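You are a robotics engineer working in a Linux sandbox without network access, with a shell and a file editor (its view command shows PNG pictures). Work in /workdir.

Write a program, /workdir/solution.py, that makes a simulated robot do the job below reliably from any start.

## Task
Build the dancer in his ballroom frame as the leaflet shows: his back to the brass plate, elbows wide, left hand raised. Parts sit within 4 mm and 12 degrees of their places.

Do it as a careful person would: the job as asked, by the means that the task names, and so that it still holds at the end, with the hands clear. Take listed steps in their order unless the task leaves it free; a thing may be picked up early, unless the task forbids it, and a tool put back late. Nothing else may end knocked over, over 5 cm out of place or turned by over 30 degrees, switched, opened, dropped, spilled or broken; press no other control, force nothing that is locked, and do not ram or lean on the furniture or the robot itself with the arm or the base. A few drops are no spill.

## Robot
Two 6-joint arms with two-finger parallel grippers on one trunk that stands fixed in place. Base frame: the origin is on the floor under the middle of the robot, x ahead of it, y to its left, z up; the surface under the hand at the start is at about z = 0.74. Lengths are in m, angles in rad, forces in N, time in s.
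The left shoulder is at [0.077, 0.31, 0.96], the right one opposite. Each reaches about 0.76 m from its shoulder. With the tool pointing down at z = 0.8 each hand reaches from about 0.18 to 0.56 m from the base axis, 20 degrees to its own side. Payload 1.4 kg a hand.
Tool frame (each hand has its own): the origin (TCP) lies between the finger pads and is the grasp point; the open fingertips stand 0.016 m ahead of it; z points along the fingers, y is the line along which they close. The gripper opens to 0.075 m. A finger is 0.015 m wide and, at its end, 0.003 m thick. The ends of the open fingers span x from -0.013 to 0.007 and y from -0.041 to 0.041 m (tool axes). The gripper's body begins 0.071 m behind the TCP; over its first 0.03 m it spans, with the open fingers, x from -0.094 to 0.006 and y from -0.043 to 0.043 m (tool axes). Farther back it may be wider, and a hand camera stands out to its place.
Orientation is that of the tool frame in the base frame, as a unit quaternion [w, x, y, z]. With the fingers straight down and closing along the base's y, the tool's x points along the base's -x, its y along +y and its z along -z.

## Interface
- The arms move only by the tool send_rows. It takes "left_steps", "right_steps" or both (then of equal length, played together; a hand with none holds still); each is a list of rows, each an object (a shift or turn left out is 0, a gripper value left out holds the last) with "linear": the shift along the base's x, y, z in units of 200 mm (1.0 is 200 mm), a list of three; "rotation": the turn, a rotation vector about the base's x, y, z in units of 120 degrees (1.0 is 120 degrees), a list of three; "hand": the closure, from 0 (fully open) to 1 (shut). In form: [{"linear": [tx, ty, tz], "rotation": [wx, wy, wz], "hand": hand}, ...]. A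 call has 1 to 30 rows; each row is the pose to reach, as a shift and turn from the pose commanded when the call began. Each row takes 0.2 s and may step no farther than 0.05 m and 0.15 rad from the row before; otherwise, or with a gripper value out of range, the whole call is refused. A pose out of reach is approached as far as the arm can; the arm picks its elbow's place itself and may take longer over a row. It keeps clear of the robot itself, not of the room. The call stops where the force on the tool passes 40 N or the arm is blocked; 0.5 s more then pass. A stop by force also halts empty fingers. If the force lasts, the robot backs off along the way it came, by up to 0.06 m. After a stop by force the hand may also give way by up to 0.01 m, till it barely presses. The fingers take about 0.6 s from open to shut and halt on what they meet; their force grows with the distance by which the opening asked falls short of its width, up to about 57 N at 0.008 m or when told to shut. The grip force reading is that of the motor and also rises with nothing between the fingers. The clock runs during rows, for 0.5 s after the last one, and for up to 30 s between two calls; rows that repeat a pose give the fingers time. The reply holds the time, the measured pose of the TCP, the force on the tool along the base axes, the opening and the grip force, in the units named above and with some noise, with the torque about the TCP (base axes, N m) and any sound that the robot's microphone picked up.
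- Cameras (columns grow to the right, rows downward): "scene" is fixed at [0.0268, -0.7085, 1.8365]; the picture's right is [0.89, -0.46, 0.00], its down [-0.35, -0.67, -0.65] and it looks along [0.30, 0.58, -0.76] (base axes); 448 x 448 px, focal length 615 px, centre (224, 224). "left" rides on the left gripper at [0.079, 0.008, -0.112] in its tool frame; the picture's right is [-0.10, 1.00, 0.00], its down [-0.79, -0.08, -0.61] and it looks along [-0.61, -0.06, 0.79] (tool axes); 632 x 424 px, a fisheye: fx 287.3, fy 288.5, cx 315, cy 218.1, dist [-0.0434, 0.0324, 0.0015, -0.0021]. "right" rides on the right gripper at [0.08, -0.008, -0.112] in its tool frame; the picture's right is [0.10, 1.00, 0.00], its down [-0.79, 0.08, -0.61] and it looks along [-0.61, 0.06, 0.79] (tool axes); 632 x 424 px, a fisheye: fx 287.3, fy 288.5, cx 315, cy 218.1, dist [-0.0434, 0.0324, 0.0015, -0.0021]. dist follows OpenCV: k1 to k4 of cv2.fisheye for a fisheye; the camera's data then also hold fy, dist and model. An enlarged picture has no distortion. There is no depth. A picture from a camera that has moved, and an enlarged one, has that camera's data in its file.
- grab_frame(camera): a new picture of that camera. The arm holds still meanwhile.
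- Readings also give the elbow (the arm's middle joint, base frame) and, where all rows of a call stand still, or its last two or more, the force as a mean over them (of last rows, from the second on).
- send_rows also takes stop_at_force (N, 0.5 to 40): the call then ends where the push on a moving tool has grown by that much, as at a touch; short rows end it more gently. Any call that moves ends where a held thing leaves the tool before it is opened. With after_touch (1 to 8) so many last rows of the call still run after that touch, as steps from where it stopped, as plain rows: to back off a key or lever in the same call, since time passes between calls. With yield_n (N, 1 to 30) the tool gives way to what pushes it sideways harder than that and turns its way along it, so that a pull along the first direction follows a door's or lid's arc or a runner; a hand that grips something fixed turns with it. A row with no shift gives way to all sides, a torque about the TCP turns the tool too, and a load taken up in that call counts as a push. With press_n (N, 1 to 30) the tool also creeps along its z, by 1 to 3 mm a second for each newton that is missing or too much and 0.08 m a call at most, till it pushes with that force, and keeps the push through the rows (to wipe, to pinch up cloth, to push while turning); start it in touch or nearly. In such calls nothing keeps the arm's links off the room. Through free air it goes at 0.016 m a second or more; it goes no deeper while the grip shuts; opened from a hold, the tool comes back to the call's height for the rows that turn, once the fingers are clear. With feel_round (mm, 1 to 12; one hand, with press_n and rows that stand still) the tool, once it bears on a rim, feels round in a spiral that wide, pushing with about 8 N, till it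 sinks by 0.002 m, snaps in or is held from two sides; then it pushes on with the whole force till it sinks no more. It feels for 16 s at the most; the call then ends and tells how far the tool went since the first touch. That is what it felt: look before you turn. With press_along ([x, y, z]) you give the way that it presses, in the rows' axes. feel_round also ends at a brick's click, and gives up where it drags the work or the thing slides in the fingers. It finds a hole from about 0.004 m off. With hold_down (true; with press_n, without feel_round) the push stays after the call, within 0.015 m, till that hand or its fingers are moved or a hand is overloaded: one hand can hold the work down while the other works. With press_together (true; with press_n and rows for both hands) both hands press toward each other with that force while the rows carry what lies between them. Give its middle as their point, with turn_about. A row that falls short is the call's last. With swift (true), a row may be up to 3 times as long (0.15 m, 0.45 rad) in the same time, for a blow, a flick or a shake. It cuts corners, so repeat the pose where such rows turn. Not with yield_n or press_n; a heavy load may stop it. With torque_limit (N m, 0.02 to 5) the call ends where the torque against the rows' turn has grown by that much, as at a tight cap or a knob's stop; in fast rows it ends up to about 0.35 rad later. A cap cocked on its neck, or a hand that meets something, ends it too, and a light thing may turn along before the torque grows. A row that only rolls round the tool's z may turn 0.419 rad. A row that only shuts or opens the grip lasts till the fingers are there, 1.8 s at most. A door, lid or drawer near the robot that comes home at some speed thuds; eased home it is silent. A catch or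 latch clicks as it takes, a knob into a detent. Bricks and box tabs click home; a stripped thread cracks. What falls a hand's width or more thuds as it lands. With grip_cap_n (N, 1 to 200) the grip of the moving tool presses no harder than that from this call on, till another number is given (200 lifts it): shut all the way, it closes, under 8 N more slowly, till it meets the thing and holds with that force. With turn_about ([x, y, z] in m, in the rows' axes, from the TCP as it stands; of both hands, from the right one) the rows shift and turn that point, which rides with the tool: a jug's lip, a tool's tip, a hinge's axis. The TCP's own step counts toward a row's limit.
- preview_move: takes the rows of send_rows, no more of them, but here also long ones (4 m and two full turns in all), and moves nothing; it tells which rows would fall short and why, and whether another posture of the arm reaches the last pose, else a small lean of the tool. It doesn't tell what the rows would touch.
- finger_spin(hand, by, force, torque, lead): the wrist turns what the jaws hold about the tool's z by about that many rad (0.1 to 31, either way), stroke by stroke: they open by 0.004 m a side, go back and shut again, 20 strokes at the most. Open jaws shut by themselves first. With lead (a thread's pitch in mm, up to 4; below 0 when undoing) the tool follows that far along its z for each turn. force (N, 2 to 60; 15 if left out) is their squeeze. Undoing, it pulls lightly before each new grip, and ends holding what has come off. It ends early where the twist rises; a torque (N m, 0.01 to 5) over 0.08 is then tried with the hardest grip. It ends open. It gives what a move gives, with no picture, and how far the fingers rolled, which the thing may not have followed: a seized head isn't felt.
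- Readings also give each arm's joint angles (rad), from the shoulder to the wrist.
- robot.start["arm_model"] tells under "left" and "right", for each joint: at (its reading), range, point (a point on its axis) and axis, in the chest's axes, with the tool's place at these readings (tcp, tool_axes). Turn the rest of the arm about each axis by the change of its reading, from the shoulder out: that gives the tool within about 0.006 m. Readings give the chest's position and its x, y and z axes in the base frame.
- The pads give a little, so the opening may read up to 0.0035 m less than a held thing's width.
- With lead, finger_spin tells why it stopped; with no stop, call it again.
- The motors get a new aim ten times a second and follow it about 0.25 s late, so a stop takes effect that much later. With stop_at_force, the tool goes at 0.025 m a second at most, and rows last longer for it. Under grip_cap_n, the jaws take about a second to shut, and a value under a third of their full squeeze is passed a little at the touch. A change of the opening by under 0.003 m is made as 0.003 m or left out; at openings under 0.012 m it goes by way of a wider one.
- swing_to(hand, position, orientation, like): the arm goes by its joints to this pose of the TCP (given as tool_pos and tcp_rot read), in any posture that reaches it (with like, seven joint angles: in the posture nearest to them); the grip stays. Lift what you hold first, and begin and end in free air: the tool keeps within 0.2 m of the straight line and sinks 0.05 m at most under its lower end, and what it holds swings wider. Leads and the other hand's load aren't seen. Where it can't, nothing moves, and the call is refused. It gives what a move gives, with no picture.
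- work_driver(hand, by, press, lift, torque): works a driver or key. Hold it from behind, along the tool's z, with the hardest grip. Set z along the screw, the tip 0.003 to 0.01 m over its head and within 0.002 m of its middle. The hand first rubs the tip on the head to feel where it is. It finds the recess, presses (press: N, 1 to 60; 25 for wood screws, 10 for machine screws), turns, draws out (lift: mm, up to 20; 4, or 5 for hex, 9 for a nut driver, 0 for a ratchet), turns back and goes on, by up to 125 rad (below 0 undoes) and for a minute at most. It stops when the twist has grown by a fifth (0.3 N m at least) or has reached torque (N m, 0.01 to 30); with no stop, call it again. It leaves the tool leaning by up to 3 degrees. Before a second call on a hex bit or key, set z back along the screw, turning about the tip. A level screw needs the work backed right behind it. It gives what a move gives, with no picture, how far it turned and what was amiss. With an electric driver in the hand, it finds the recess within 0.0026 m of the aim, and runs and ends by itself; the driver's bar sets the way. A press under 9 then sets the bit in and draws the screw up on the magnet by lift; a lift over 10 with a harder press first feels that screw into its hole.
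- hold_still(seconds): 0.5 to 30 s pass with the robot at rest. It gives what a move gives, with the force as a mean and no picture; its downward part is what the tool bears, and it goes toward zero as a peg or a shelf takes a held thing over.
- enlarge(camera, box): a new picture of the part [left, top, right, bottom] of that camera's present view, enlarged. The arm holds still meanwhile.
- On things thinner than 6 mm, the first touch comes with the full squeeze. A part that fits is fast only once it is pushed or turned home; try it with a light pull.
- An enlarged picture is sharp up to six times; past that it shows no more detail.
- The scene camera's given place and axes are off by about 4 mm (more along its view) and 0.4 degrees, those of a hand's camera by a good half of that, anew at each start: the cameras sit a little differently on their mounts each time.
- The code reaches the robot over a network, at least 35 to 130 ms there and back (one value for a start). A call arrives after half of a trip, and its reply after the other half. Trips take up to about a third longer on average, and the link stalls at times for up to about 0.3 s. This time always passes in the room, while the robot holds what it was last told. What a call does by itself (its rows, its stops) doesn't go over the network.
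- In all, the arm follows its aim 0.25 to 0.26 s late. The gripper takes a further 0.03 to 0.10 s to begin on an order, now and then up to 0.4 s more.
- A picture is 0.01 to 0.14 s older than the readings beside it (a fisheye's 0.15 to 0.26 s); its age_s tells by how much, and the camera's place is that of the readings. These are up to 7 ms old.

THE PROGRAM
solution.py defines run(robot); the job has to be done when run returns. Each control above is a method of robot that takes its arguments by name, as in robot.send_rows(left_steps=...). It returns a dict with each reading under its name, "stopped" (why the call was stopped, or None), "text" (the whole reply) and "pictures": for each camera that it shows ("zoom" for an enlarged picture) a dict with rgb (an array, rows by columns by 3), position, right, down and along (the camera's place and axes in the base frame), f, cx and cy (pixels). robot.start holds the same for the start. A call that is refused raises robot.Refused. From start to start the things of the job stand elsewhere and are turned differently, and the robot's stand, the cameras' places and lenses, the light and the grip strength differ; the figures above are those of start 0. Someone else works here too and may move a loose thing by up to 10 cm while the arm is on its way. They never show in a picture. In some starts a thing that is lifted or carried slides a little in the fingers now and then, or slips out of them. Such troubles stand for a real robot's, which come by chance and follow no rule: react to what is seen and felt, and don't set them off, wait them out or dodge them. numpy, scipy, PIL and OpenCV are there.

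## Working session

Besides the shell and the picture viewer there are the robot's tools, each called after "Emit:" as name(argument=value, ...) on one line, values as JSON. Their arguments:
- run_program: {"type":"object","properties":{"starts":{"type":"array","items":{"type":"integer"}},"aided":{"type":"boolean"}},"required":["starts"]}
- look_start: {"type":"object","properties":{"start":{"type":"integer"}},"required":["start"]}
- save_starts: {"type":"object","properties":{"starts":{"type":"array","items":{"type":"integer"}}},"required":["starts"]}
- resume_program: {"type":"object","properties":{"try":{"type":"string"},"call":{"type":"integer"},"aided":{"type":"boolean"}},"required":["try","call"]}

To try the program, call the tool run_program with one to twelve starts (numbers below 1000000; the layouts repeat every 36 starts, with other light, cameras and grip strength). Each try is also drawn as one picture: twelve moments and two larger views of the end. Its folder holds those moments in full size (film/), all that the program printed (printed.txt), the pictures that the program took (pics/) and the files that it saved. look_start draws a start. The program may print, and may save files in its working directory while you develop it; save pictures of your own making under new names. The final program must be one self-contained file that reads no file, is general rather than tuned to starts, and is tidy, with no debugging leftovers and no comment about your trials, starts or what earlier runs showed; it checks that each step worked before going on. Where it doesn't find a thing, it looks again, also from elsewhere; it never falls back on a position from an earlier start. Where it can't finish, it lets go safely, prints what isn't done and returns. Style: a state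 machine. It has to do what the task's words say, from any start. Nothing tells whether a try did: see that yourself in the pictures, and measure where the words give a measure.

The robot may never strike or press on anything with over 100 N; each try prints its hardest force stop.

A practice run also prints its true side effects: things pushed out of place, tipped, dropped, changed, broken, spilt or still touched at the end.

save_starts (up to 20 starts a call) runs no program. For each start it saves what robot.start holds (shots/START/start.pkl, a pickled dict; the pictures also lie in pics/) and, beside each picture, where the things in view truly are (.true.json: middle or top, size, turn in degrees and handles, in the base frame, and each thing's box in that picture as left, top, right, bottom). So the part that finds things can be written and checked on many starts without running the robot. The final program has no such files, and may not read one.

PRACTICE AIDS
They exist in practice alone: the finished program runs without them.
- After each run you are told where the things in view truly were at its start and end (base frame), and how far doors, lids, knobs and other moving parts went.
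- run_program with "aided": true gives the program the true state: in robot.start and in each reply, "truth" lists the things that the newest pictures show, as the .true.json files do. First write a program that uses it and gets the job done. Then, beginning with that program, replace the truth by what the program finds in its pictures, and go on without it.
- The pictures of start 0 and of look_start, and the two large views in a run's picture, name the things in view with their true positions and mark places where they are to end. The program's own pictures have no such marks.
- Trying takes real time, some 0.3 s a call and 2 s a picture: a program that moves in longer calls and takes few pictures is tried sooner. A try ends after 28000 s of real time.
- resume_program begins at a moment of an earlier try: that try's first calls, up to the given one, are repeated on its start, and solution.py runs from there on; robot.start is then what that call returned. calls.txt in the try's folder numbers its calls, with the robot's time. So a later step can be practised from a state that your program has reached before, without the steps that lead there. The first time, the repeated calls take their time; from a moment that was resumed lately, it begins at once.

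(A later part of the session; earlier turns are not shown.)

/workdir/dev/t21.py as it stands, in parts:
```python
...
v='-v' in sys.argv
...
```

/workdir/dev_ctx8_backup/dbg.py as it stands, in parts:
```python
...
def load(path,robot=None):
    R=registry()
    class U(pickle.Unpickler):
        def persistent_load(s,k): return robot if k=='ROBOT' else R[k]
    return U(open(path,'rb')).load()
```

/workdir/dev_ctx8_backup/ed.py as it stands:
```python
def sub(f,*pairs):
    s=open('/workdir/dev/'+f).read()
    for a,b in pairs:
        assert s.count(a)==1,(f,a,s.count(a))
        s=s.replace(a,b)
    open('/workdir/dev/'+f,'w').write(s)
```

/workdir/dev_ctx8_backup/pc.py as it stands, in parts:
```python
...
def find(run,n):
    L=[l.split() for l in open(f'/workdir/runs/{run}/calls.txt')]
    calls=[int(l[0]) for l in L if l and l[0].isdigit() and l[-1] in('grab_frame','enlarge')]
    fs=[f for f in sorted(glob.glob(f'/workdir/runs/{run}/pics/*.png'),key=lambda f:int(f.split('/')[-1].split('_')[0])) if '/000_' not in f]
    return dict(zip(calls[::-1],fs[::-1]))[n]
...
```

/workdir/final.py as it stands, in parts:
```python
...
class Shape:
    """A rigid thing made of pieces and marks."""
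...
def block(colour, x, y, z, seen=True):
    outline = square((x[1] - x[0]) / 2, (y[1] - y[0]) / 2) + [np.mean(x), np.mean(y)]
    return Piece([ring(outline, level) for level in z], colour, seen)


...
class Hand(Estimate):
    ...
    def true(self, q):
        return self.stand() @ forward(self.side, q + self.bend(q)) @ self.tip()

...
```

```bash
cd /workdir/dev; sed -n 72,130p d_parts.py | cut -c1-200; time python t21.py 180 033_start6 033_start5 033_start0 033_start1 033_start2 033_start3 033_start4 033_start7; head -30 ../runs/033_start6/log.txt | cut -c1-200
```

```text
        stick(WOOD, (0, 17.4, 13), (0, 15, 21), (2.4, 1.5), 8), hole((0, 0), 0, -1)),
}

PLINTH_HALF, PLINTH_HEIGHT = np.array([80, 62.5]) * MM, 16 * MM
PLINTH = Shape(
    Piece([ring(square(80 - inset, 62.5 - inset), z)
           for z, inset in ((0, 1.8), (0.6, 0.5), (1.8, 0), (14.2, 0), (15.5, 0.5), (16, 1.8))], BROWN),
    *[peg((x, -7.5), 16, 164, tip=(1.25, 2.8)) for x in (-16.65, 16.65)],
    Mark(ring(square(50.5, 8.75), 16.8, (0, -49.25)), EZ, PRINT, BRASS))


# ---------------------------------------------------------------- the table (mm, from the point between its two mats)

def stands(side):
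    """The wooden stands on a mat, on which the kit is packed."""
    pegs = [(29.6, 39.9, 8), (109.8, 84.9, 8), (109.8, 27.9, 8), (34.9, -54.7, 45.9)]
    pieces = [block(WOOD, (14.4, 43.3), sorted((-63.5 * side, -46.25 * side)), (8, 45.9))]
    if side > 0:
        pegs.append((-42.2, 54.9, 8))
    else:
        pegs.append((-125.2, 74.8, 21.3))
        pieces += [lathe(WOOD, [(8, 7.9), (21.3, 7.9)], (-125.2, -74.8), count=16),
                   block(WOOD, (-109.3, -97.3), (-80.8, -68.8), (8, 13.7))]
    return Shape(*pieces, *[peg((x, y * side), z, z + 7, half=2.65, colour=WOOD, tip=(1.3, 2)) for x, y, z in pegs])


TABLE_HEIGHT, MAT_HEIGHT = 0.74, 8 * MM
TABLE_LOW, TABLE_HIGH = np.array([-0.195, -0.61]), np.array([0.604, 0.61])
MAT_HALF, MAT_OFFSET = np.array([0.1445, 0.1046]), 0.26
MAT = Shape(block(GREEN, (-144.5, 144.5), (-104.6, 104.6), (7.9, 8)))
STANDS = [stands(1), stands(-1)]
BASKET = Shape(block(BLUE, (183, 481), (396, 603), (0, 88)), block(WHITE, (220, 450), (420, 580), (88, 135)))
LEAFLET = Shape(Piece([ring([(0, 1), (2, 1), (155, 263), (153, 263)], y, axis=1) for y in (-211.7, 211.7)], PAPER),
                block(PAPER, (2, 190), (-211.7, 211.7), (0, 2), seen=False))


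# ---------------------------------------------------------------- the robot (mm; the hand in tool axes)

def finger(side, tip):
    """One finger, measured from its pad."""
    sections = [(tip, -5.4, 6.4, -0.3, 2.4), (-12.6, -28, 6.6, 0.5, 6.8), (-38, -51.4, 6.4, 2.3, 17.6),
                (-51, -66, 6.5, 3, 22.8), (-63, -92, 7, 4.2, 23.2)]
    return Shape(*hollowed([[(back, side * inner, z), (front, side * inner, z), (front, side * outer, z),
                             (back, side * outer, z)] for z, back, front, inner, outer in sections], BLACK))


FINGERS = {side: finger(side, 13.4) for side in (1, -1)}
SOLID_FINGERS = {side: finger(side, 15) for side in (1, -1)}
PALM = Shape(block(BLACK, (-94, 6), (-44, 44), (-90, -63)), lathe(BLACK, [(-195, 30), (-90, 30)], (-44, 0), count=12),
             block(BLACK, (-94, -66), (-17, 17), (-114, -90)),
             block(BLACK, (-20, 76), (-11, 11), (-132, -116)), block(BLACK, (72, 104), (-21, 21), (-138, -104)))
RAILS = Shape(block(BLACK, (-94, 7), (-62, 62), (-92, -62)))
HAND_ROOM = Shape(block(BLACK, (-60, 10), (-55, 55), (-63, 20)))
WIDEST, EMPTY = 75 * MM, 0.7 * MM    # the fingers' openings
BEAM = Shape(block(BLACK, (-80, 163), (-434, 434), (794, 860)), block(BLACK, (-75, -10), (-30, 30), (860, 1400)))
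# Balls that cover an arm: link, centre in the link's axes, radius.
BALLS = [(0, (0, 0, -60), 50), (1, (0, 0, 0), 55), (1, (0, 0, 65), 45), (1, (0, 0, 130), 45), (1, (0, 0, 195), 48),
         (2, (0, 0, 0), 55), (2, (20, 0, 50), 50), (2, (80, 0, 60), 45), (2, (135, 0, 60), 42), (2, (190, 0, 60), 42),
         (3, (0, 0, 0), 45), (3, (74, 0, 65), 45), (3, (35, 0, 40), 40)]
033_start6 2:85/37 2:41/80 6:88/28 13:80/34 19:80/33 25:88/1 32:87 37:82 42:84 48:76 52:84 56:89 61:91 64:81 67:92/39 70:91 75:41/78 83:86 90:37/75 97:81 104:94 109:85 114:83 118:81 123:40/80 127:43/73 131:88 134:76 137:65/67 140:82 145:86/30 151:85/33 155:37 171:97/61 175:32/53
033_start5 2:79/35 2:49/74 6:82/32 13:76/43 19:78/46 25:83 32:74 37:68/50 42:86/42 46:89 51:84 55:75/55 60:86 63:77/63 68:92 71:89 75:36/63 81:70 88:36/71 95:79 100:79 107:76 113:48/71 117:81 121:52/76 125:49/60 130:75 134:71 138:44/68 141:45/64 144:86 148:85 157:84/54 161:44/75 179:96/69
033_start0 2:69/42* 2:59/75* 6:77/37 13:68/40 19:73/90 25:79 32:70/39 38:71/54 44:70 48:79 53:67/73 57:81 61:77 64:70 68:64/39 72:73 78:81 83:59/75 90:78 96:84 101:67/89 105:83 111:59/74 116:61/81 119:60/78 124:75 127:80/86 130:80/77 133:71 136:76/84 140:69/49 148:73/57 155:75 161:73/76 168:68/66 175:61/49
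033_start1 2:91/56 2:41/86* 6:88/49 13:86 19:88 26:81 32:79/87 38:84/54 45:87 49:84 52:84 56:83/91 60:83 63:87 66:82 69:84/43 73:74/92 77:80 83:61/92 87:41/92 93:84 100:76/74 106:81 111:95/83 116:82/90 120:63/90 124:47/77 128:85 132:81/75 136:86 140:61/94 143:56/89 147:33/67 153:25/79 170:76/85 174:46/98
033_start2 2:83/49 2:8/72* 6:85/44 13:82/41 19:92 26:86 33:80 39:84/77 45:92/43 49:85 53:87/74 57:96 61:91 64:85/65 68:83/47 71:93 74:88/50 78:44/65 84:69 91:74/63 99:76 105:68 111:80 116:51/74 121:40/71 125:76/73 129:85 134:79 138:48/55 141:41/75 145:71 149:57/64 154:73 158:23/80 173:86/73 177:51
033_start3 2:77/41* 2:55/80 6:74/50 12:77/44 19:83 26:79 32:83/78 37:81/60 41:86 46:79/86 52:93 56:80 60:80 64:80/81 68:71 71:81 74:80 78:82 84:82 91:75/83 99:85 105:84 111:95 116:62/88 120:62/77 124:50/76 128:84/77 133:84 137:86 140:57/84 143:57/84 146:54/82 150:84/51 154:44 170:92/85 174:59/62
033_start4 2:81/42 2:50/64 6:83/45 13:84 20:88 27:87 35:90 41:84 46:90/63 51:86 55:85/65 59:93 62:93 66:89/35 70:83/45 73:84 78:36/68 84:63 92:73/56 99:93 105:41/53 111:89 117:69 122:85 126:68 130:43/59 133:71 137:45/69 140:90 144:43/55 147:87/71 152:79/18 158:53 175:84 179:42
033_start7 2:81/37* 2:7/82 6:82/41 12:78/41 19:83 26:87/87 32:81 39:91/64 44:77 50:89 54:86 58:99/75 62:88 65:90/95 69:81/47 73:85/73 77:70 82:77 88:63/78 95:78 102:48/73 107:79 112:96 116:85 120:74 125:80/70 129:84 133:84/72 137:81 141:79 145:84/78 148:80 152:41/92 156:35 174:53/75
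[0 t=0 real=0 cpu=1 mem=97] SURVEY left shoe 
   anchor left 0.58 0.66 [-0.3 -2.8]
   anchor right 0.63 0.68 [ 0.7 12.3]
   anchor left 0.60 0.61 [2.9 3. ]
   anchor left 0.62 0.62 [2.4 3.5]
   anchor left 0.41 0.41 [0. 0.]
   anchor left 0.49 0.50 [ 6.7 -2.1]
   anchor left 0.56 0.57 [0. 0.]
   anchor right 0.60 0.60 [ 5.8 -5.4]
   anchor right 0.49 0.49 [-0.  0.]
   anchor right 0.55 0.55 [ 1.9 -2.1]
   anchor right 0.61 0.62 [-0.  0.]
   found chest attempt 0 share 0.75 [412.  -47.  796.7]
   found upper arm attempt 0 share 0.87 [292.6 -72.6 759.7]
   found upper arm attempt 0 share 0.85 [284.2 255.4 750.6]
   found level forearm attempt 0 share 0.84 [ 305.  -259.9  751.2]
   found waist ring attempt 0 share 0.93 [284.1 499.2 756.6]
   found pelvis attempt 0 share 0.80 [475.  417.6 785.8]
   found waist ring attempt 0 share 0.93 [ 423.7 -258.1  746.6]
   found right scapula attempt 0 share 0.81 [348.  -60.1 775.9]
   found head attempt 0 share 0.74 [ 495.1 -237.7  759.3]
   found level hand attempt 0 share 0.80 [ 223.2 -181.2  762. ]
   found left scapula attempt 0 share 0.82 [366.  336.  775.6]
    hole facing 0.78 scale 3008 sure 0.85 yaw 2.4
    hole facing 0.79 scale 2942 sure 0.83 yaw 2.5
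    hole facing 0.87 scale 2448 sure 0.85 yaw 2.4
    hole facing 0.80 scale 2554 sure 0.84 yaw 1.9
    hole facing 0.78 scale 3008 sure 0.85 yaw 0.1
    hole facing 0.79 scale 2942 sure 0.83 yaw 0.2
    hole facing 0.87 scale 2448 sure 0.85 yaw 0.1
real	1m58.892s
user	1m53.281s
sys	0m4.877s
```

```bash
cd /workdir/dev; rm -f /tmp/s*_0.jpg; python t21.py 20 033_start6 -v | tail -1; ls /tmp/s*_0.jpg; python - <<EOF
import cv2,numpy as np,glob
fs=['/tmp/s2_0.jpg','/tmp/s6_0.jpg','/tmp/s13_0.jpg','/tmp/s19_0.jpg']
ims=[cv2.imread(f) for f in fs]
print([i.shape for i in ims])
cv2.imwrite('/workdir/pics/t.png',np.vstack([np.hstack(ims[:2]),np.hstack(ims[2:])]))
EOF
```

```text
033_start6 2:85/37 2:41/80 6:88/28 13:80/34 19:80/33
/tmp/s13_0.jpg
/tmp/s19_0.jpg
/tmp/s2_0.jpg
/tmp/s6_0.jpg
[(424, 632, 3), (424, 632, 3), (424, 632, 3), (424, 632, 3)]
```

View /workdir/pics/t.png

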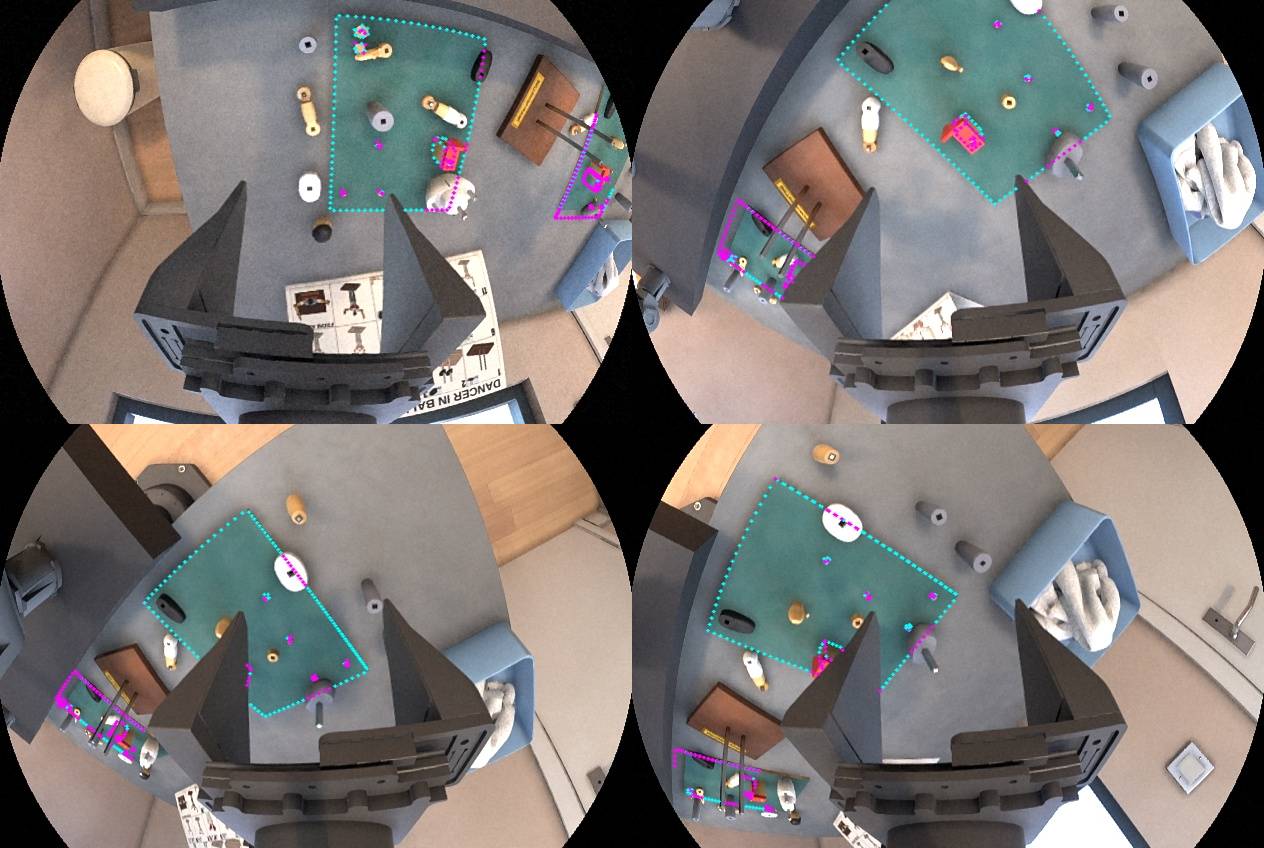

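```bash
cd /workdir/dev; rm -f /tmp/s*_0.jpg; python t21.py 180 033_start3 -v | tail -1;  python - <<EOF
import cv2,numpy as np,glob
fs=['/tmp/s154_0.jpg','/tmp/s174_0.jpg','/tmp/s150_0.jpg','/tmp/s124_0.jpg']
ims=[cv2.imread(f) for f in fs]
cv2.imwrite('/workdir/pics/t.png',np.vstack([np.hstack(ims[:2]),np.hstack(ims[2:])]))
EOF
python - <<EOF
import json,glob,numpy as np
for s in range(0,18):
    fs=glob.glob(f'/workdir/shots/{s}/pics/*scene*.true.json')
    if not fs: continue
    d=json.load(open(fs[0]))
    th=d if isinstance(d,list) else d.get('things',d)
    if s==0: print(str(th)[:600])
    print(s,[(t['name'],t.get('middle',t.get('top')),t.get('turn')) for t in th if 'board' in t['name']] if isinstance(th,list) else [(k,v.get('middle',v.get('top')),v.get('turn')) for k,v in th.items() if 'board' in k])
EOF
```

```text
033_start3 2:77/41* 2:55/80 6:74/50 12:77/44 19:83 26:79 32:83/78 37:81/60 41:86 46:79/86 52:93 56:80 60:80 64:80/81 68:71 71:81 74:80 78:82 84:82 91:75/83 99:85 105:84 111:95 116:62/88 120:62/77 124:50/76 128:84/77 133:84 137:86 140:57/84 143:57/84 146:54/82 150:84/51 154:44 170:92/85 174:59/62
[{'name': 'figure plinth', 'centre': [0.384, 0.175, 0.822], 'size': [0.16, 0.125, 0.164], 'yaw': -106.0, 'tilt': 0, 'foot_top_z': [0.74, 0.904], 'box': [175, 164, 211, 247]}, {'name': 'toy shoe', 'centre': [0.278, 0.451, 0.753], 'size': [0.021, 0.051, 0.014], 'yaw': -116.0, 'tilt': 16, 'foot_top_z': [0.739, 0.768], 'box': [91, 154, 112, 164]}, {'name': 'toy shoe', 'centre': [0.339, 0.007, 0.755], 'size': [0.021, 0.051, 0.014], 'yaw': -5.0, 'tilt': 0, 'foot_top_z': [0.748, 0.762], 'box': [193, 265, 206, 286]}, {'name': 'pelvis block', 'centre': [0.54, 0.38, 0.785], 'size': [0.062, 0.037, 0.074]
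0 []
1 []
2 []
3 []
4 []
5 []
6 []
7 []
8 []
9 []
10 []
11 []
12 []
13 []
14 []
15 []
16 []
17 []
```

View /workdir/pics/t.png

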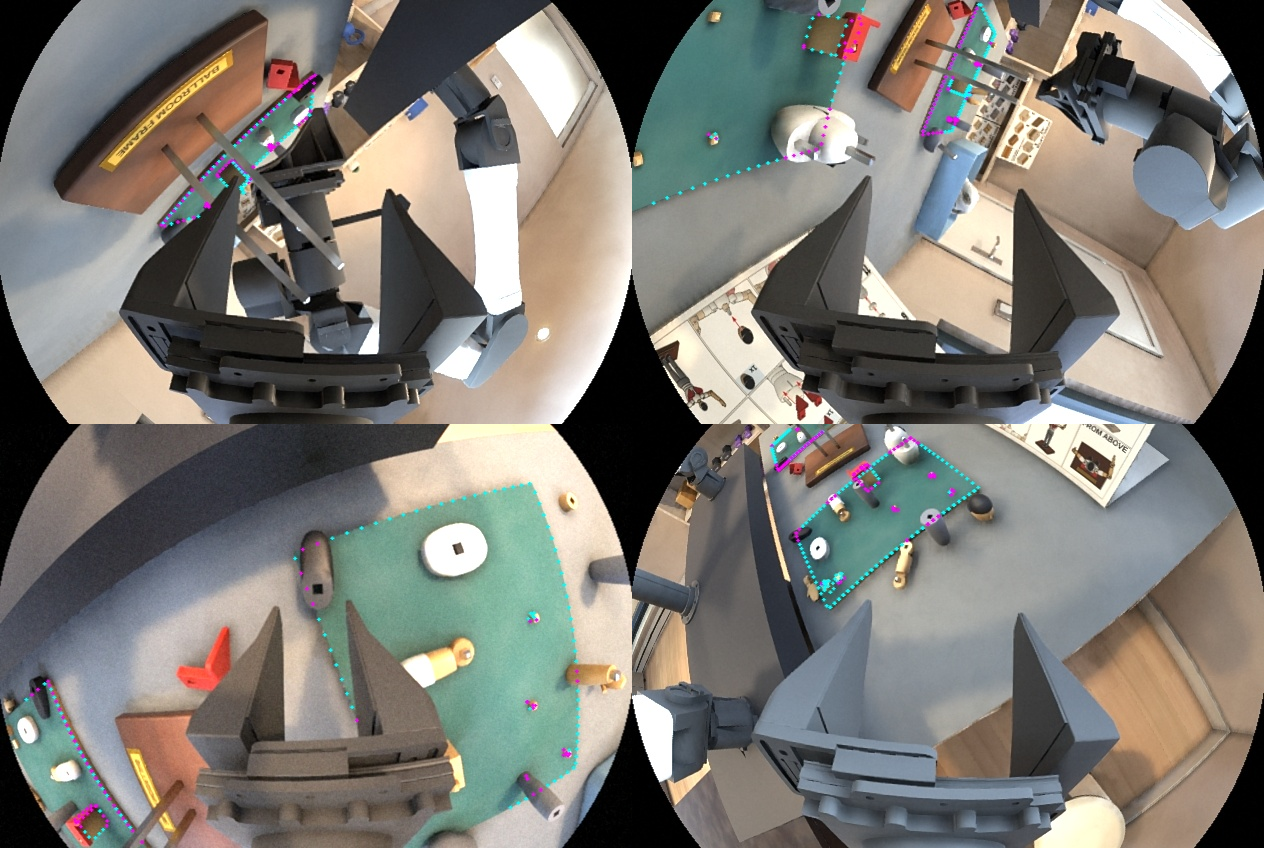

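```bash
cd /workdir/dev; python - <<EOF
import cv2,numpy as np,pc
a=cv2.imread(pc.find('033_start3',154))[40:260,140:360]
b=cv2.imread(pc.find('033_start3',174))[0:150,250:400]
c=cv2.imread(pc.find('033_start3',150))[230:424,0:194]
d=cv2.imread(pc.find('033_start6',6))[170:320,60:210]
cv2.imwrite('/workdir/pics/t.png',np.vstack([np.hstack([cv2.resize(i,(560,560),interpolation=cv2.INTER_CUBIC) for i in r]) for r in((a,b),(c,d))]))
EOF
sed -n '/def contour/,/return/p' b_shape.py
```

```text
    def contour(self, eye, spacing):
        """Visible edge points with their tangents, outward directions across the view, kinds and colours."""
        index, share, kinds = self.lines(eye, spacing)
        a, b, first, second = self.edges[index].transpose(1, 0, 2)
        points = a + (b - a) * share[:, None]
        view = unit(points - eye)
        across = unit(cross(view, b - a) * 1e3)
        outward = np.where((kinds <= CREASE)[:, None], first + second, first)
        across *= np.where(np.sum(across * outward, 1) < 0, -1, 1)[:, None]
        keep = ~self.hides(points + across * (kinds == OUTLINE)[:, None] * 0.4 * MM, eye)
        found = dict(points=points, along=cross(across, view), across=across, kinds=kinds,
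                     colours=self.colours[index], index=index, share=share)
        return {name: values[keep] for name, values in found.items()}
```

View /workdir/pics/t.png

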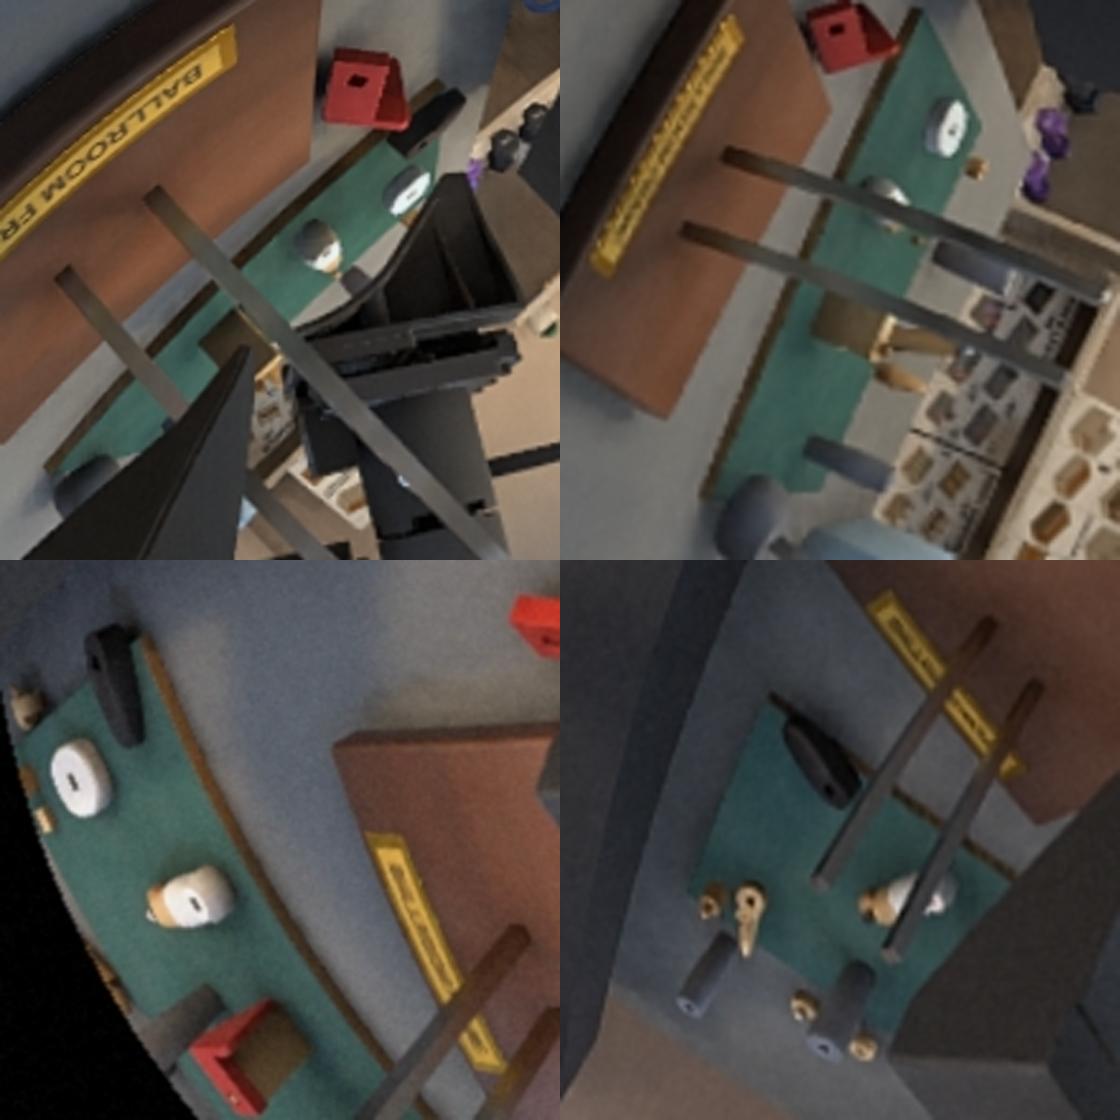

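```bash
cd /workdir/dev; cat ed.py; python - <<'EOF'
from ed import sub
sub('d_parts.py',"MAT = Shape(block(GREEN, (-144.5, 144.5), (-104.6, 104.6), (7.9, 8)))",
"MAT = Shape(*[block(paint, (-144.5, 144.5), (-104.6, 104.6), (z - 0.1, z)) for paint, z in ((GREEN, 8), (WOOD, 0.1))])")
EOF
(python t21.py 180 033_start6 033_start5 033_start0 033_start1 > /tmp/a.txt &  python t21.py 180 033_start2 033_start3 033_start4 033_start7 > /tmp/b.txt; wait); cat /tmp/a.txt /tmp/b.txt
```

```text
def sub(f,*pairs):
    s=open('/workdir/dev/'+f).read()
    for a,b in pairs:
        assert s.count(a)==1,(f,a,s.count(a))
        s=s.replace(a,b)
    open('/workdir/dev/'+f,'w').write(s)
033_start6 2:85/37 2:41/80 6:88/28 13:80/34 19:80/33 25:88/1 32:87 37:82 42:84 48:76 52:84 56:89 61:91 64:81 67:92/39 70:91 75:41/78 83:86 90:37/75 97:81 104:94 109:85 114:83 118:81 123:40/80 127:43/73 131:88 134:76 137:65/67 140:82 145:86/30 151:85/33 155:37 171:97/61 175:32/53
033_start5 2:79/35 2:49/74 6:82/32 13:76/43 19:78/46 25:83 32:74 37:68/50 42:86/42 46:89 51:84 55:75/55 60:86 63:77/63 68:92 71:89 75:36/63 81:70 88:36/71 95:79 100:79 107:76 113:48/71 117:81 121:52/76 125:49/60 130:75 134:71 138:44/68 141:45/64 144:86 148:85 157:84/54 161:44/75 179:96/69
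033_start0 2:69/42* 2:59/75* 6:77/37 13:68/40 19:73/90 25:79 32:70/39 38:71/54 44:70 48:79 53:67/73 57:81 61:77 64:70 68:64/39 72:73 78:81 83:59/75 90:78 96:84 101:67/89 105:83 111:59/74 116:61/81 119:60/78 124:75 127:80/86 130:80/77 133:71 136:76/84 140:69/49 148:73/57 155:75 161:73/76 168:68/66 175:61/49
033_start1 2:91/56 2:41/86* 6:88/49 13:86 19:88 26:81 32:79/87 38:84/54 45:87 49:84 52:84 56:83/91 60:83 63:87 66:82 69:84/43 73:74/92 77:80 83:61/92 87:41/92 93:84 100:76/74 106:81 111:95/83 116:82/90 120:63/90 124:47/77 128:85 132:81/75 136:86 140:61/94 143:56/89 147:33/67 153:25/79 170:76/85 174:46/98
033_start2 2:83/49 2:8/72* 6:85/44 13:82/41 19:92 26:86 33:80 39:84/77 45:92/43 49:85 53:87/74 57:96 61:91 64:85/65 68:83/47 71:93 74:88/50 78:44/65 84:69 91:74/63 99:76 105:68 111:80 116:51/74 121:40/71 125:76/73 129:85 134:79 138:48/55 141:41/75 145:71 149:57/64 154:73 158:23/80 173:86/73 177:51
033_start3 2:77/41* 2:55/80 6:74/50 12:77/44 19:83 26:79 32:83/78 37:81/60 41:86 46:79/86 52:93 56:80 60:80 64:80/81 68:71 71:81 74:80 78:82 84:82 91:75/83 99:85 105:84 111:95 116:62/88 120:62/77 124:50/76 128:84/77 133:84 137:86 140:57/84 143:57/84 146:54/82 150:84/51 154:44 170:92/85 174:59/62
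033_start4 2:81/42 2:50/64 6:83/45 13:84 20:88 27:87 35:90 41:84 46:90/63 51:86 55:85/65 59:93 62:93 66:89/35 70:83/45 73:84 78:36/68 84:63 92:73/56 99:93 105:41/53 111:89 117:69 122:85 126:68 130:43/59 133:71 137:45/69 140:90 144:43/55 147:87/71 152:79/18 158:53 175:84 179:42
033_start7 2:81/37* 2:7/82 6:82/41 12:78/41 19:83 26:87/87 32:81 39:91/64 44:77 50:89 54:86 58:99/75 62:88 65:90/95 69:81/47 73:85/73 77:70 82:77 88:63/78 95:78 102:48/73 107:79 112:96 116:85 120:74 125:80/70 129:84 133:84/72 137:81 141:79 145:84/78 148:80 152:41/92 156:35 174:53/75Traceback (most recent call last):
  File "<stdin>", line 2, in <module>
  File "/workdir/dev/ed.py", line 3, in sub
    for a,b in pairs:
        ^^^
ValueError: too many values to unpack (expected 2)
```

```bash
cd /workdir/dev; python - <<'EOF' && (python t21.py 180 033_start6 033_start5 033_start0 033_start1 > /tmp/a.txt &  python t21.py 180 033_start2 033_start3 033_start4 033_start7 > /tmp/b.txt; wait) && cat /tmp/a.txt /tmp/b.txt
from ed import sub
sub('d_parts.py',("MAT = Shape(block(GREEN, (-144.5, 144.5), (-104.6, 104.6), (7.9, 8)))",
"MAT = Shape(*[block(paint, (-144.5, 144.5), (-104.6, 104.6), (z - 0.1, z)) for paint, z in ((GREEN, 8), (WOOD, 0.1))])"))
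EOF
```

```text
033_start6 2:23/28 2:3/5 6:1/19 13:11/7 19:2/23 25:2 32:22 37:17 42:3 48:8 52:8 56:7 61:12 64:12 67:1/6 70:46* 75:0/3 83:9 90:2/15 97:4 104:49* 109:37 114:58 118:40/40 123:27/47 127:36/37 131:68 134:38/63 137:44/35 140:43 145:25/3 151:23/2 155:40/9 171:54/35 175:35/20
033_start5 2:40/21 2:35/38 6:42/31 13:38/33 19:41/46 25:41 32:57 37:46/45 42:45/40 46:47 51:43 55:38/56 60:43 63:38/58 68:47 71:45 75:31/34 81:39 88:35/36 95:42 100:40 107:38 113:43/35 117:55 121:41/38 125:44/34 130:37 134:57 138:37/35 141:44/38 144:43 148:48 157:42/54 161:39/42 179:50/65
033_start0 2:34/12 2:34/39 6:38/14 13:35/21 19:38 25:41 32:36/21 38:32/31 44:36 48:40 53:35/29 57:40 61:39 64:36 68:34/30 72:38 78:65 83:31/40 90:41 96:43 101:46/47 105:44 111:38 116:38/40 119:22/47 124:39 127:55/45 130:56/39 133:36 136:42/44 140:34/20 148:37/41 155:38 161:38/16 168:34/42 175:35/23
033_start1 2:45/44 2:8/45 6:43/38 13:43 19:44 26:42 32:43/58 38:45/41 45:45 49:43 52:56 56:56/50 60:57 63:44 66:41 69:65/39 73:40/55 77:44 83:38/48 87:30/47 93:43 100:42/40 106:54 111:60/43 116:47/47 120:40/47 124:34/39 128:47 132:42/38 136:47 140:40/47 143:41/44 147:28/32 153:21/55 170:45/56 174:32/49
033_start2 2:42/33 2:5/37 6:44/34 13:41/33 19:46/55 26:43 33:57 39:43/52 45:47/33 49:44 53:45/59 57:50 61:46 64:44/45 68:42/30 71:46 74:44/37 78:31/34 84:37 91:44/33 99:39 105:36 111:48 116:35/38 121:29/36 125:47/38 129:44 134:40 138:32/29 141:29/38 145:37 149:33/37 154:50 158:20/53 173:54/47 177:34
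033_start3 2:39/20 2:42/40 6:39/33 12:43/37 19:43 26:40 32:43/59 37:42/45 41:45 46:41/58 52:46 56:42 60:40 64:50/41 68:37 71:41 74:40 78:45 84:49 91:65/43 99:42 105:43 111:49 116:46/44 120:47/38 124:38/54 128:68/39 133:44 137:44 140:46/44 143:45/42 146:46/42 150:43/45 154:37 170:49/56 174:45/31
033_start4 2:52/33 2:36/36 6:42/33 13:43 20:45/16 27:44 35:45 41:56 46:48/65 51:43 55:47/49 59:47 62:48 66:45/36 70:43/40 73:43 78:28/40 84:32 92:51/29 99:49 105:32/28 111:46 117:36 122:61 126:34 130:36/28 133:37 137:41/36 140:46 144:39/29 147:61/37 152:58/13 158:36 175:42 179:35
033_start7 2:2/6 2:6/16 6:11/3 12:25/24 19:3 26:4/1 32:25 39:27/31 44:5 50:28 54:17 58:50/56* 62:45 65:44/52 69:48/39 73:44/46 77:37 82:19 88:2/22 95:1 102:26/7 107:37 112:49* 116:44 120:39 125:49/36 129:44 133:46/45 137:43 141:42 145:53/40 148:40 152:33/46 156:34 174:38/59
```

```bash
cd /workdir/dev; cat b_shape.py
```

```text
from a_geom import *


# ---------------------------------------------------------------- solid shapes

GREY, BLACK, WHITE, WOOD, RED, GREEN, BROWN, STEEL, BRASS, PAPER, BLUE = range(11)
OUTLINE, CREASE, HOLE, PRINT = range(4)


class Piece:
    """A convex body whose skin is stretched over rings of points (mm)."""

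    def __init__(self, rings, colour, seen=True, solid=True):
        rings = np.asarray(rings, float) * MM
        middles = rings.mean(1)
        if cross(rings[0, 0] - middles[0], rings[0, 1] - middles[0]) @ (middles[-1] - middles[0]) < 0:
            rings = rings[:, ::-1]
        self.rings, self.colour, self.seen, self.solid = rings, colour, seen, solid
        after = np.roll(rings, -1, 1)
        walls = unit(cross(after[1:] - rings[:-1], rings[1:] - after[:-1]) * 1e6)
        caps = unit(cross(rings - middles[:, None], after - middles[:, None]).sum(1) * 1e6)
        faces = np.concatenate([np.broadcast_to(-caps[0], walls[:1].shape), walls,
                                np.broadcast_to(caps[-1], walls[:1].shape)])
        self.edges = np.concatenate([np.stack([rings, after, faces[:-1], faces[1:]], 2),
                                     np.stack([rings[:-1], rings[1:], np.roll(walls, 1, 1), walls], 2)]).reshape(-1, 4, 3)
        self.points = rings.reshape(-1, 3)
        planes = ConvexHull(self.points).equations
        self.planes = planes[np.unique(np.round(planes * [30, 30, 30, 3000]), axis=0, return_index=True)[1]]
        self.middle = (self.points.min(0) + self.points.max(0)) / 2
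        self.radius = np.linalg.norm(self.points - self.middle, axis=1).max()

    def depth(self, points):
        """How far points lie outside the piece (negative inside)."""
        return (points @ self.planes[:, :3].T + self.planes[:, 3]).max(-1)

    def hides(self, points, eye):
        """Whether the piece lies between each point and the eye."""
        room = -(points @ self.planes[:, :3].T + self.planes[:, 3] + 0.35 * MM)
        rate = (eye - points) @ self.planes[:, :3].T
        with np.errstate(divide='ignore', invalid='ignore'):
            t = room / rate
        return np.where(rate < 0, t, 0).max(1).clip(0) < np.where(rate >= 0, t, 1).min(1).clip(max=1)

    def skin(self, spacing):
        """Points spread over the surface, with their normals."""
        rings = np.concatenate([self.rings[:1] * 0 + self.rings[0].mean(0), self.rings,
                                self.rings[:1] * 0 + self.rings[-1].mean(0)])
        after = np.roll(rings, -1, 1)
        corners = np.stack([rings[:-1], after[:-1], after[1:], rings[1:]], 2).reshape(-1, 4, 3)
        triangles = np.concatenate([corners[:, :3], corners[:, [0, 2, 3]]])
        normals = cross(triangles[:, 1] - triangles[:, 0], triangles[:, 2] - triangles[:, 0])
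        area = np.cumsum(np.linalg.norm(normals, axis=1) / 2)
        count = int(area[-1] / spacing ** 2) + 4
        k = np.arange(count) + 0.5
        pick = np.searchsorted(area, k / count * area[-1])
        u, v = np.sqrt(k * 0.7548777 % 1), k * 0.5698403 % 1
        weights = np.stack([1 - u, u * (1 - v), u * v], 1)
        return np.einsum('ni,nij->nj', weights, triangles[pick]), unit(normals[pick] * 1e9)


class Mark:
    """A closed line (mm) on a flat face: the rim of a hole, or the border of a print."""

    def __init__(self, corners, normal, kind=HOLE, colour=BLACK):
        corners = np.asarray(corners, float) * MM
        after = np.roll(corners, -1, 0)
        outward = cross(after - corners, normal)
        outward = unit(outward * np.sign(np.sum(outward * (corners - corners.mean(0)), 1))[:, None])
        self.edges = np.stack([corners, after, outward, np.broadcast_to(normal, corners.shape)], 1)
        self.kind, self.colour = kind, colour


class Shape:
    """A rigid thing made of pieces and marks."""

    def __init__(self, *items):
        self.pieces = [item for item in items if isinstance(item, Piece) and item.solid]
        drawn = [item for item in items if isinstance(item, Mark) or item.seen]
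        self.edges = np.concatenate([item.edges for item in drawn])
        self.colours = np.concatenate([np.full(len(item.edges), item.colour) for item in drawn])
        self.kinds = np.concatenate([np.full(len(item.edges), getattr(item, 'kind', OUTLINE)) for item in drawn])
        self.holes = [item for item in items if getattr(item, 'kind', OUTLINE) == HOLE]
        self.sharp = np.sum(self.edges[:, 2] * self.edges[:, 3], 1) < np.cos(50 * DEG)
        self.points = np.concatenate([piece.points for piece in self.pieces])
        self.hull = self.points[ConvexHull(self.points).vertices]
        self.middle, self.half = (self.points.min(0) + self.points.max(0)) / 2, np.ptp(self.points, axis=0) / 2
        self.radius = np.linalg.norm(self.points - self.middle, axis=1).max()
        self.balls = np.array([[*piece.middle, piece.radius] for piece in self.pieces])
        self.skins, self.field, self.bundles = {}, None, None

    def depth(self, points):
        return np.min([piece.depth(points) for piece in self.pieces], 0)

    def distance(self, points):
        """Like depth, but read from a grid that ends 30 mm around the shape."""
        if self.field is None:
            cell = max(self.radius / 50, 1.3 * MM)
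            low, high = self.points.min(0) - 30 * MM, self.points.max(0) + 30 * MM
            axes = [np.arange(a, b + cell, cell, np.float32) for a, b in zip(low, high)]
            layers = np.stack(np.meshgrid(*axes, indexing='ij'), -1)
            self.field = cell, low, np.array([self.depth(layer) for layer in layers], np.float32)
        cell, low, values = self.field
        index = ((points - low) / cell + 0.5).astype(np.int32)
        flat = np.ravel_multi_index(np.moveaxis(index, -1, 0), values.shape, 'clip')
        return values.ravel()[flat]

    def hides(self, points, eye):
        rays = unit(points - eye)
        to_balls = self.balls[:, :3] - eye
        along = rays @ to_balls.T
        near = (np.sum(to_balls ** 2, 1) - along ** 2 < self.balls[:, 3] ** 2) \
            & (along - self.balls[:, 3] < np.linalg.norm(points - eye, axis=1)[:, None])
        hidden = np.zeros(len(points), bool)
        for k in np.flatnonzero(near.any(0)):
            test = near[:, k] & ~hidden
            if test.any():
                hidden[test] = self.pieces[k].hides(points[test], eye)
        return hidden

    def skin(self, spacing):
        """Points, normals and colours of the outer surface."""
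        if spacing not in self.skins:
            found = [(*piece.skin(spacing), piece.colour) for piece in self.pieces]
            points, normals = (np.concatenate([f[i] for f in found]) for i in (0, 1))
            colours = np.concatenate([np.full(len(f[0]), f[2]) for f in found])
            outer = self.depth(points + normals * 0.6 * MM) > 0
            self.skins[spacing] = points[outer], normals[outer], colours[outer]
        return self.skins[spacing]

    def cloud(self):
        """Points on the faces and along the edges, in bundles of 24 neighbours."""
        if self.bundles is None:
            spacing = float(np.clip(self.radius / 16, 2.5 * MM, 12 * MM))
            points = [self.skin(spacing)[0], self.points]
            for piece in self.pieces:
                for a, b, first, second in piece.edges:
                    if first @ second < 0.7:
                        points.append(np.linspace(a, b, int(np.linalg.norm(b - a) / spacing * 2) + 2)[1:-1])
            points = np.concatenate(points)
            points = points[np.unique(np.round(points / spacing * 2), axis=0, return_index=True)[1]]
            self.bundles = np.array(bundled(points, 24), np.float32)
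        return self.bundles

    def lines(self, eye, spacing):
        """The edges that show from the eye: edge numbers, shares along them, and kinds."""
        a, b, first, second = self.edges.transpose(1, 0, 2)
        view = unit(eye - (a + b) / 2)
        f, s = np.sum(first * view, 1), np.sum(second * view, 1)
        body = self.kinds == OUTLINE
        outline = body & (f * s < 0)
        chosen = np.flatnonzero(outline | (body & self.sharp & (f > 0.1) & (s > 0.1)) | (~body & (s > 0.25)))
        lengths = np.linalg.norm(cross(b[chosen] - a[chosen], view[chosen]), axis=1) \
            * np.where(self.kinds[chosen] == HOLE, 2, 1)
        ends = np.cumsum(lengths)
        at = np.arange(spacing / 2, ends[-1] if len(ends) else 0, spacing)
        k = np.searchsorted(ends, at)
        index = chosen[k]
        kinds = np.where(body[index] & ~outline[index], CREASE, self.kinds[index])
        return index, 1 - (ends[k] - at) / lengths[k], kinds

    def contour(self, eye, spacing):
        """Visible edge points with their tangents, outward directions across the view, kinds and colours."""
        index, share, kinds = self.lines(eye, spacing)
        a, b, first, second = self.edges[index].transpose(1, 0, 2)
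        points = a + (b - a) * share[:, None]
        view = unit(points - eye)
        across = unit(cross(view, b - a) * 1e3)
        outward = np.where((kinds <= CREASE)[:, None], first + second, first)
        across *= np.where(np.sum(across * outward, 1) < 0, -1, 1)[:, None]
        keep = ~self.hides(points + across * (kinds == OUTLINE)[:, None] * 0.4 * MM, eye)
        found = dict(points=points, along=cross(across, view), across=across, kinds=kinds,
                     colours=self.colours[index], index=index, share=share)
        return {name: values[keep] for name, values in found.items()}


def bundled(points, size):
    if len(points) <= size:
        return [np.resize(points, (size, 3))]
    order = np.argsort(points[:, np.ptp(points, axis=0).argmax()])
    cut = max(round(len(points) / 2 / size), 1) * size
    return bundled(points[order[:cut]], size) + bundled(points[order[cut:]], size)


def oval(a, b, power=2.0, count=24):
    t = np.arange(count) * 2 * np.pi / count
    c, s = np.cos(t), np.sin(t)
    return np.stack([a * np.sign(c) * np.abs(c) ** (2 / power), b * np.sign(s) * np.abs(s) ** (2 / power)], 1)


def square(a, b=None, angle=0):
    corners = np.array([[1, 1], [-1, 1], [-1, -1], [1, -1]]) * [a, a if b is None else b]
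    return corners @ about(2, angle * DEG)[:2, :2].T


def ring(outline, level, at=(0, 0), axis=2):
    """An outline set across a coordinate axis."""
    return np.insert(np.asarray(outline, float) + at, axis, level, axis=1)


def loft(colour, sections, power=2.0, at=(0, 0), axis=2, count=24):
    """A body with oval sections (level, half width, half depth[, shift, shift])."""
    return Piece([ring(oval(s[1], s[2], power, count) + (s[3:5] if len(s) > 3 else 0), s[0], at, axis)
                  for s in sections], colour)


def lathe(colour, sections, at=(0, 0), axis=2, count=24):
    return loft(colour, [(level, radius, radius) for level, radius in sections], 2.0, at, axis, count)


def block(colour, x, y, z, seen=True):
    outline = square((x[1] - x[0]) / 2, (y[1] - y[0]) / 2) + [np.mean(x), np.mean(y)]
    return Piece([ring(outline, level) for level in z], colour, seen)


def peg(at, low, high, angle=0, half=3.0, colour=STEEL, tip=(1.4, 2.2)):
    return Piece([ring(square(h, angle=angle), level, at)
                  for level, h in ((low, half), (high - tip[1], half), (high, half - tip[0]))], colour)


def hole(at, level, facing, angle=0, half=3.05):
    return Mark(ring(square(half, angle=angle), level, at), facing * EZ)


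def stick(colour, start, end, radii, count=12):
    axes = frame(np.subtract(end, start), [0.3, 0.5, 0.1])
    return Piece([ring(oval(r, r, 2, count), 0) @ axes.T + p for p, r in zip((start, end), radii)], colour)


def hollowed(rings, colour):
    """The pieces of a body that isn't convex along its length."""
    return [Piece(rings, colour, solid=False)] + [Piece(rings[k:k + 2], colour, seen=False) for k in range(len(rings) - 1)]


def rounded(corners, radius):
    """A convex polygon, given anticlockwise, grown by a radius."""
    corners = np.asarray(corners, float)
    sides = np.roll(corners, -1, 0) - corners
    after = np.arctan2(-sides[:, 0], sides[:, 1])
    before = np.roll(after, 1)
    angles = before[:, None] + ((after - before) % (2 * np.pi))[:, None] * np.linspace(0, 1, 4)
    return (corners[:, None] + radius * np.stack([np.cos(angles), np.sin(angles)], -1)).reshape(-1, 2)
```

```bash
cd /workdir/dev; python - <<'EOF' && (python t21.py 180 033_start6 033_start5 033_start0 033_start1 > /tmp/a.txt &  python t21.py 180 033_start2 033_start3 033_start4 033_start7 > /tmp/b.txt; wait) && cat /tmp/a.txt /tmp/b.txt
from ed import sub
sub('d_parts.py',("MAT = Shape(*[block(paint, (-144.5, 144.5), (-104.6, 104.6), (z - 0.1, z)) for paint, z in ((GREEN, 8), (WOOD, 0.1))])",
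"""MAT = Shape(*[block(paint, (-144.5, 144.5), (-104.6, 104.6), z, seen)
              for paint, z, seen in ((GREEN, (7.9, 8), True), (WOOD, (0.1, 7.9), False), (WOOD, (0, 0.1), True))])"""))
EOF
```

```text
033_start6 2:71/34 2:28/11 6:83/30 13:51/35 19:54/35 25:54 32:63 37:82 42:68 48:75 52:73 56:56 61:90 64:64 67:54/38 70:72 75:54/51* 83:85 90:49/50 97:61 104:57 109:85 114:78 118:43/65 123:30/59 127:50/57 131:78 134:45/81 137:58/42 140:65 145:59/44 151:59/44 155:48/10 171:71/43 175:46/53
033_start5 2:53/28 2:7/19 6:69/27 13:43/31 19:48/56 25:82 32:72 37:50/47 42:61/38 46:52 51:65 55:37/58 60:86 63:39/50 68:74 71:72 75:35/45 81:60 88:37/43 95:47 100:81 107:49 113:45/60 117:64 121:47/74 125:47/35 130:75 134:70 138:46/58 141:46/42 144:85 148:53 157:49/54 161:47/51 179:53/71
033_start0 2:46/33 2:49/47* 6:64/28 13:41/32 19:43/69 25:79 32:47/33 38:71/47 44:54 48:79 53:36/49 57:81 61:77 64:44 68:64/43 72:47 78:81 83:51/54 90:60 96:84 101:61/57 105:69 111:52/63 116:70/81 119:50/60 124:75 127:64/45 130:70/47 133:71 136:68/47 140:46/35 148:74/42 155:52 161:42/76 168:43/61 175:44/39
033_start1 2:74/51 2:9/69 6:88/47 13:87 19:60 26:48 32:50/67 38:58/51 45:74 49:69 52:73 56:69/66 60:71 63:58 66:59 69:84/39 73:45/60 77:54 83:48/95 87:30/92 93:55 100:48/53 106:62 111:68/64 116:55/53 120:47/85 124:39/56 128:62 132:52/45 136:54 140:50/93 143:41/88 147:31/68 153:24/66 170:54/75 174:39/98
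033_start2 2:58/38 2:6/51 6:73/37 13:49/40 19:56/83 26:86 33:72 39:49/54 45:65/36 49:55 53:52/66 57:77 61:71 64:48/45 68:82/38 71:93 74:88/46 78:33/42 84:47 91:52/36 99:49 105:68 111:57 116:41/48 121:36/71 125:58/49 129:85 134:80 138:33/56 141:36/75 145:71 149:39/48 154:64 158:23/65 173:67/63 177:42
033_start3 2:62/33 2:47/53 6:75/41 12:49/47 19:57 26:79 32:53/74 37:62/48 41:71 46:47/65 52:93 56:59 60:80 64:58/49 68:51 71:55 74:80 78:53 84:67 91:79/65 99:85 105:84 111:56 116:58/87 120:62/77 124:45/69 128:82/47 133:53 137:86 140:56/56 143:54/68 146:58/82 150:71/48 154:45 170:56/61 174:55/62
033_start4 2:72/37 2:43/47 6:83/39 13:61 20:65 27:58 35:61 41:66 46:62/65 51:86 55:51/49 59:62 62:56 66:89/39 70:75/45 73:54 78:33/46 84:47 92:60/32 99:63 105:36/44 111:89 117:56 122:72 126:67 130:44/58 133:53 137:41/69 140:51 144:41/42 147:74/48 152:80/17 158:45 175:84 179:43
033_start7 2:49/42 2:5/58 6:71/41 12:48/42 19:83 26:58/62 32:56 39:70/48 44:54 50:89 54:86 58:60/73 62:73 65:61/54 69:53/42 73:48/57 77:60 82:47 88:36/47 95:78 102:30/73 107:54 112:53 116:56 120:52 125:49/41 129:75 133:49/52 137:52 141:64 145:59/50 148:80 152:35/62 156:41 174:44/68
```

```bash
cd /workdir/dev; rm -f /tmp/s*_0.jpg; python t21.py 60 033_start3 -v | tail -1;  python - <<EOF
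import cv2,numpy as np,glob
fs=['/tmp/s12_0.jpg','/tmp/s19_0.jpg','/tmp/s46_0.jpg','/tmp/s56_0.jpg']
ims=[cv2.imread(f) for f in fs]
cv2.imwrite('/workdir/pics/t.png',np.vstack([np.hstack(ims[:2]),np.hstack(ims[2:])]))
EOF
```

```text
033_start3 2:62/33 2:47/53 6:75/41 12:49/47 19:57 26:79 32:53/74 37:62/48 41:71 46:47/65 52:93 56:59 60:80
```

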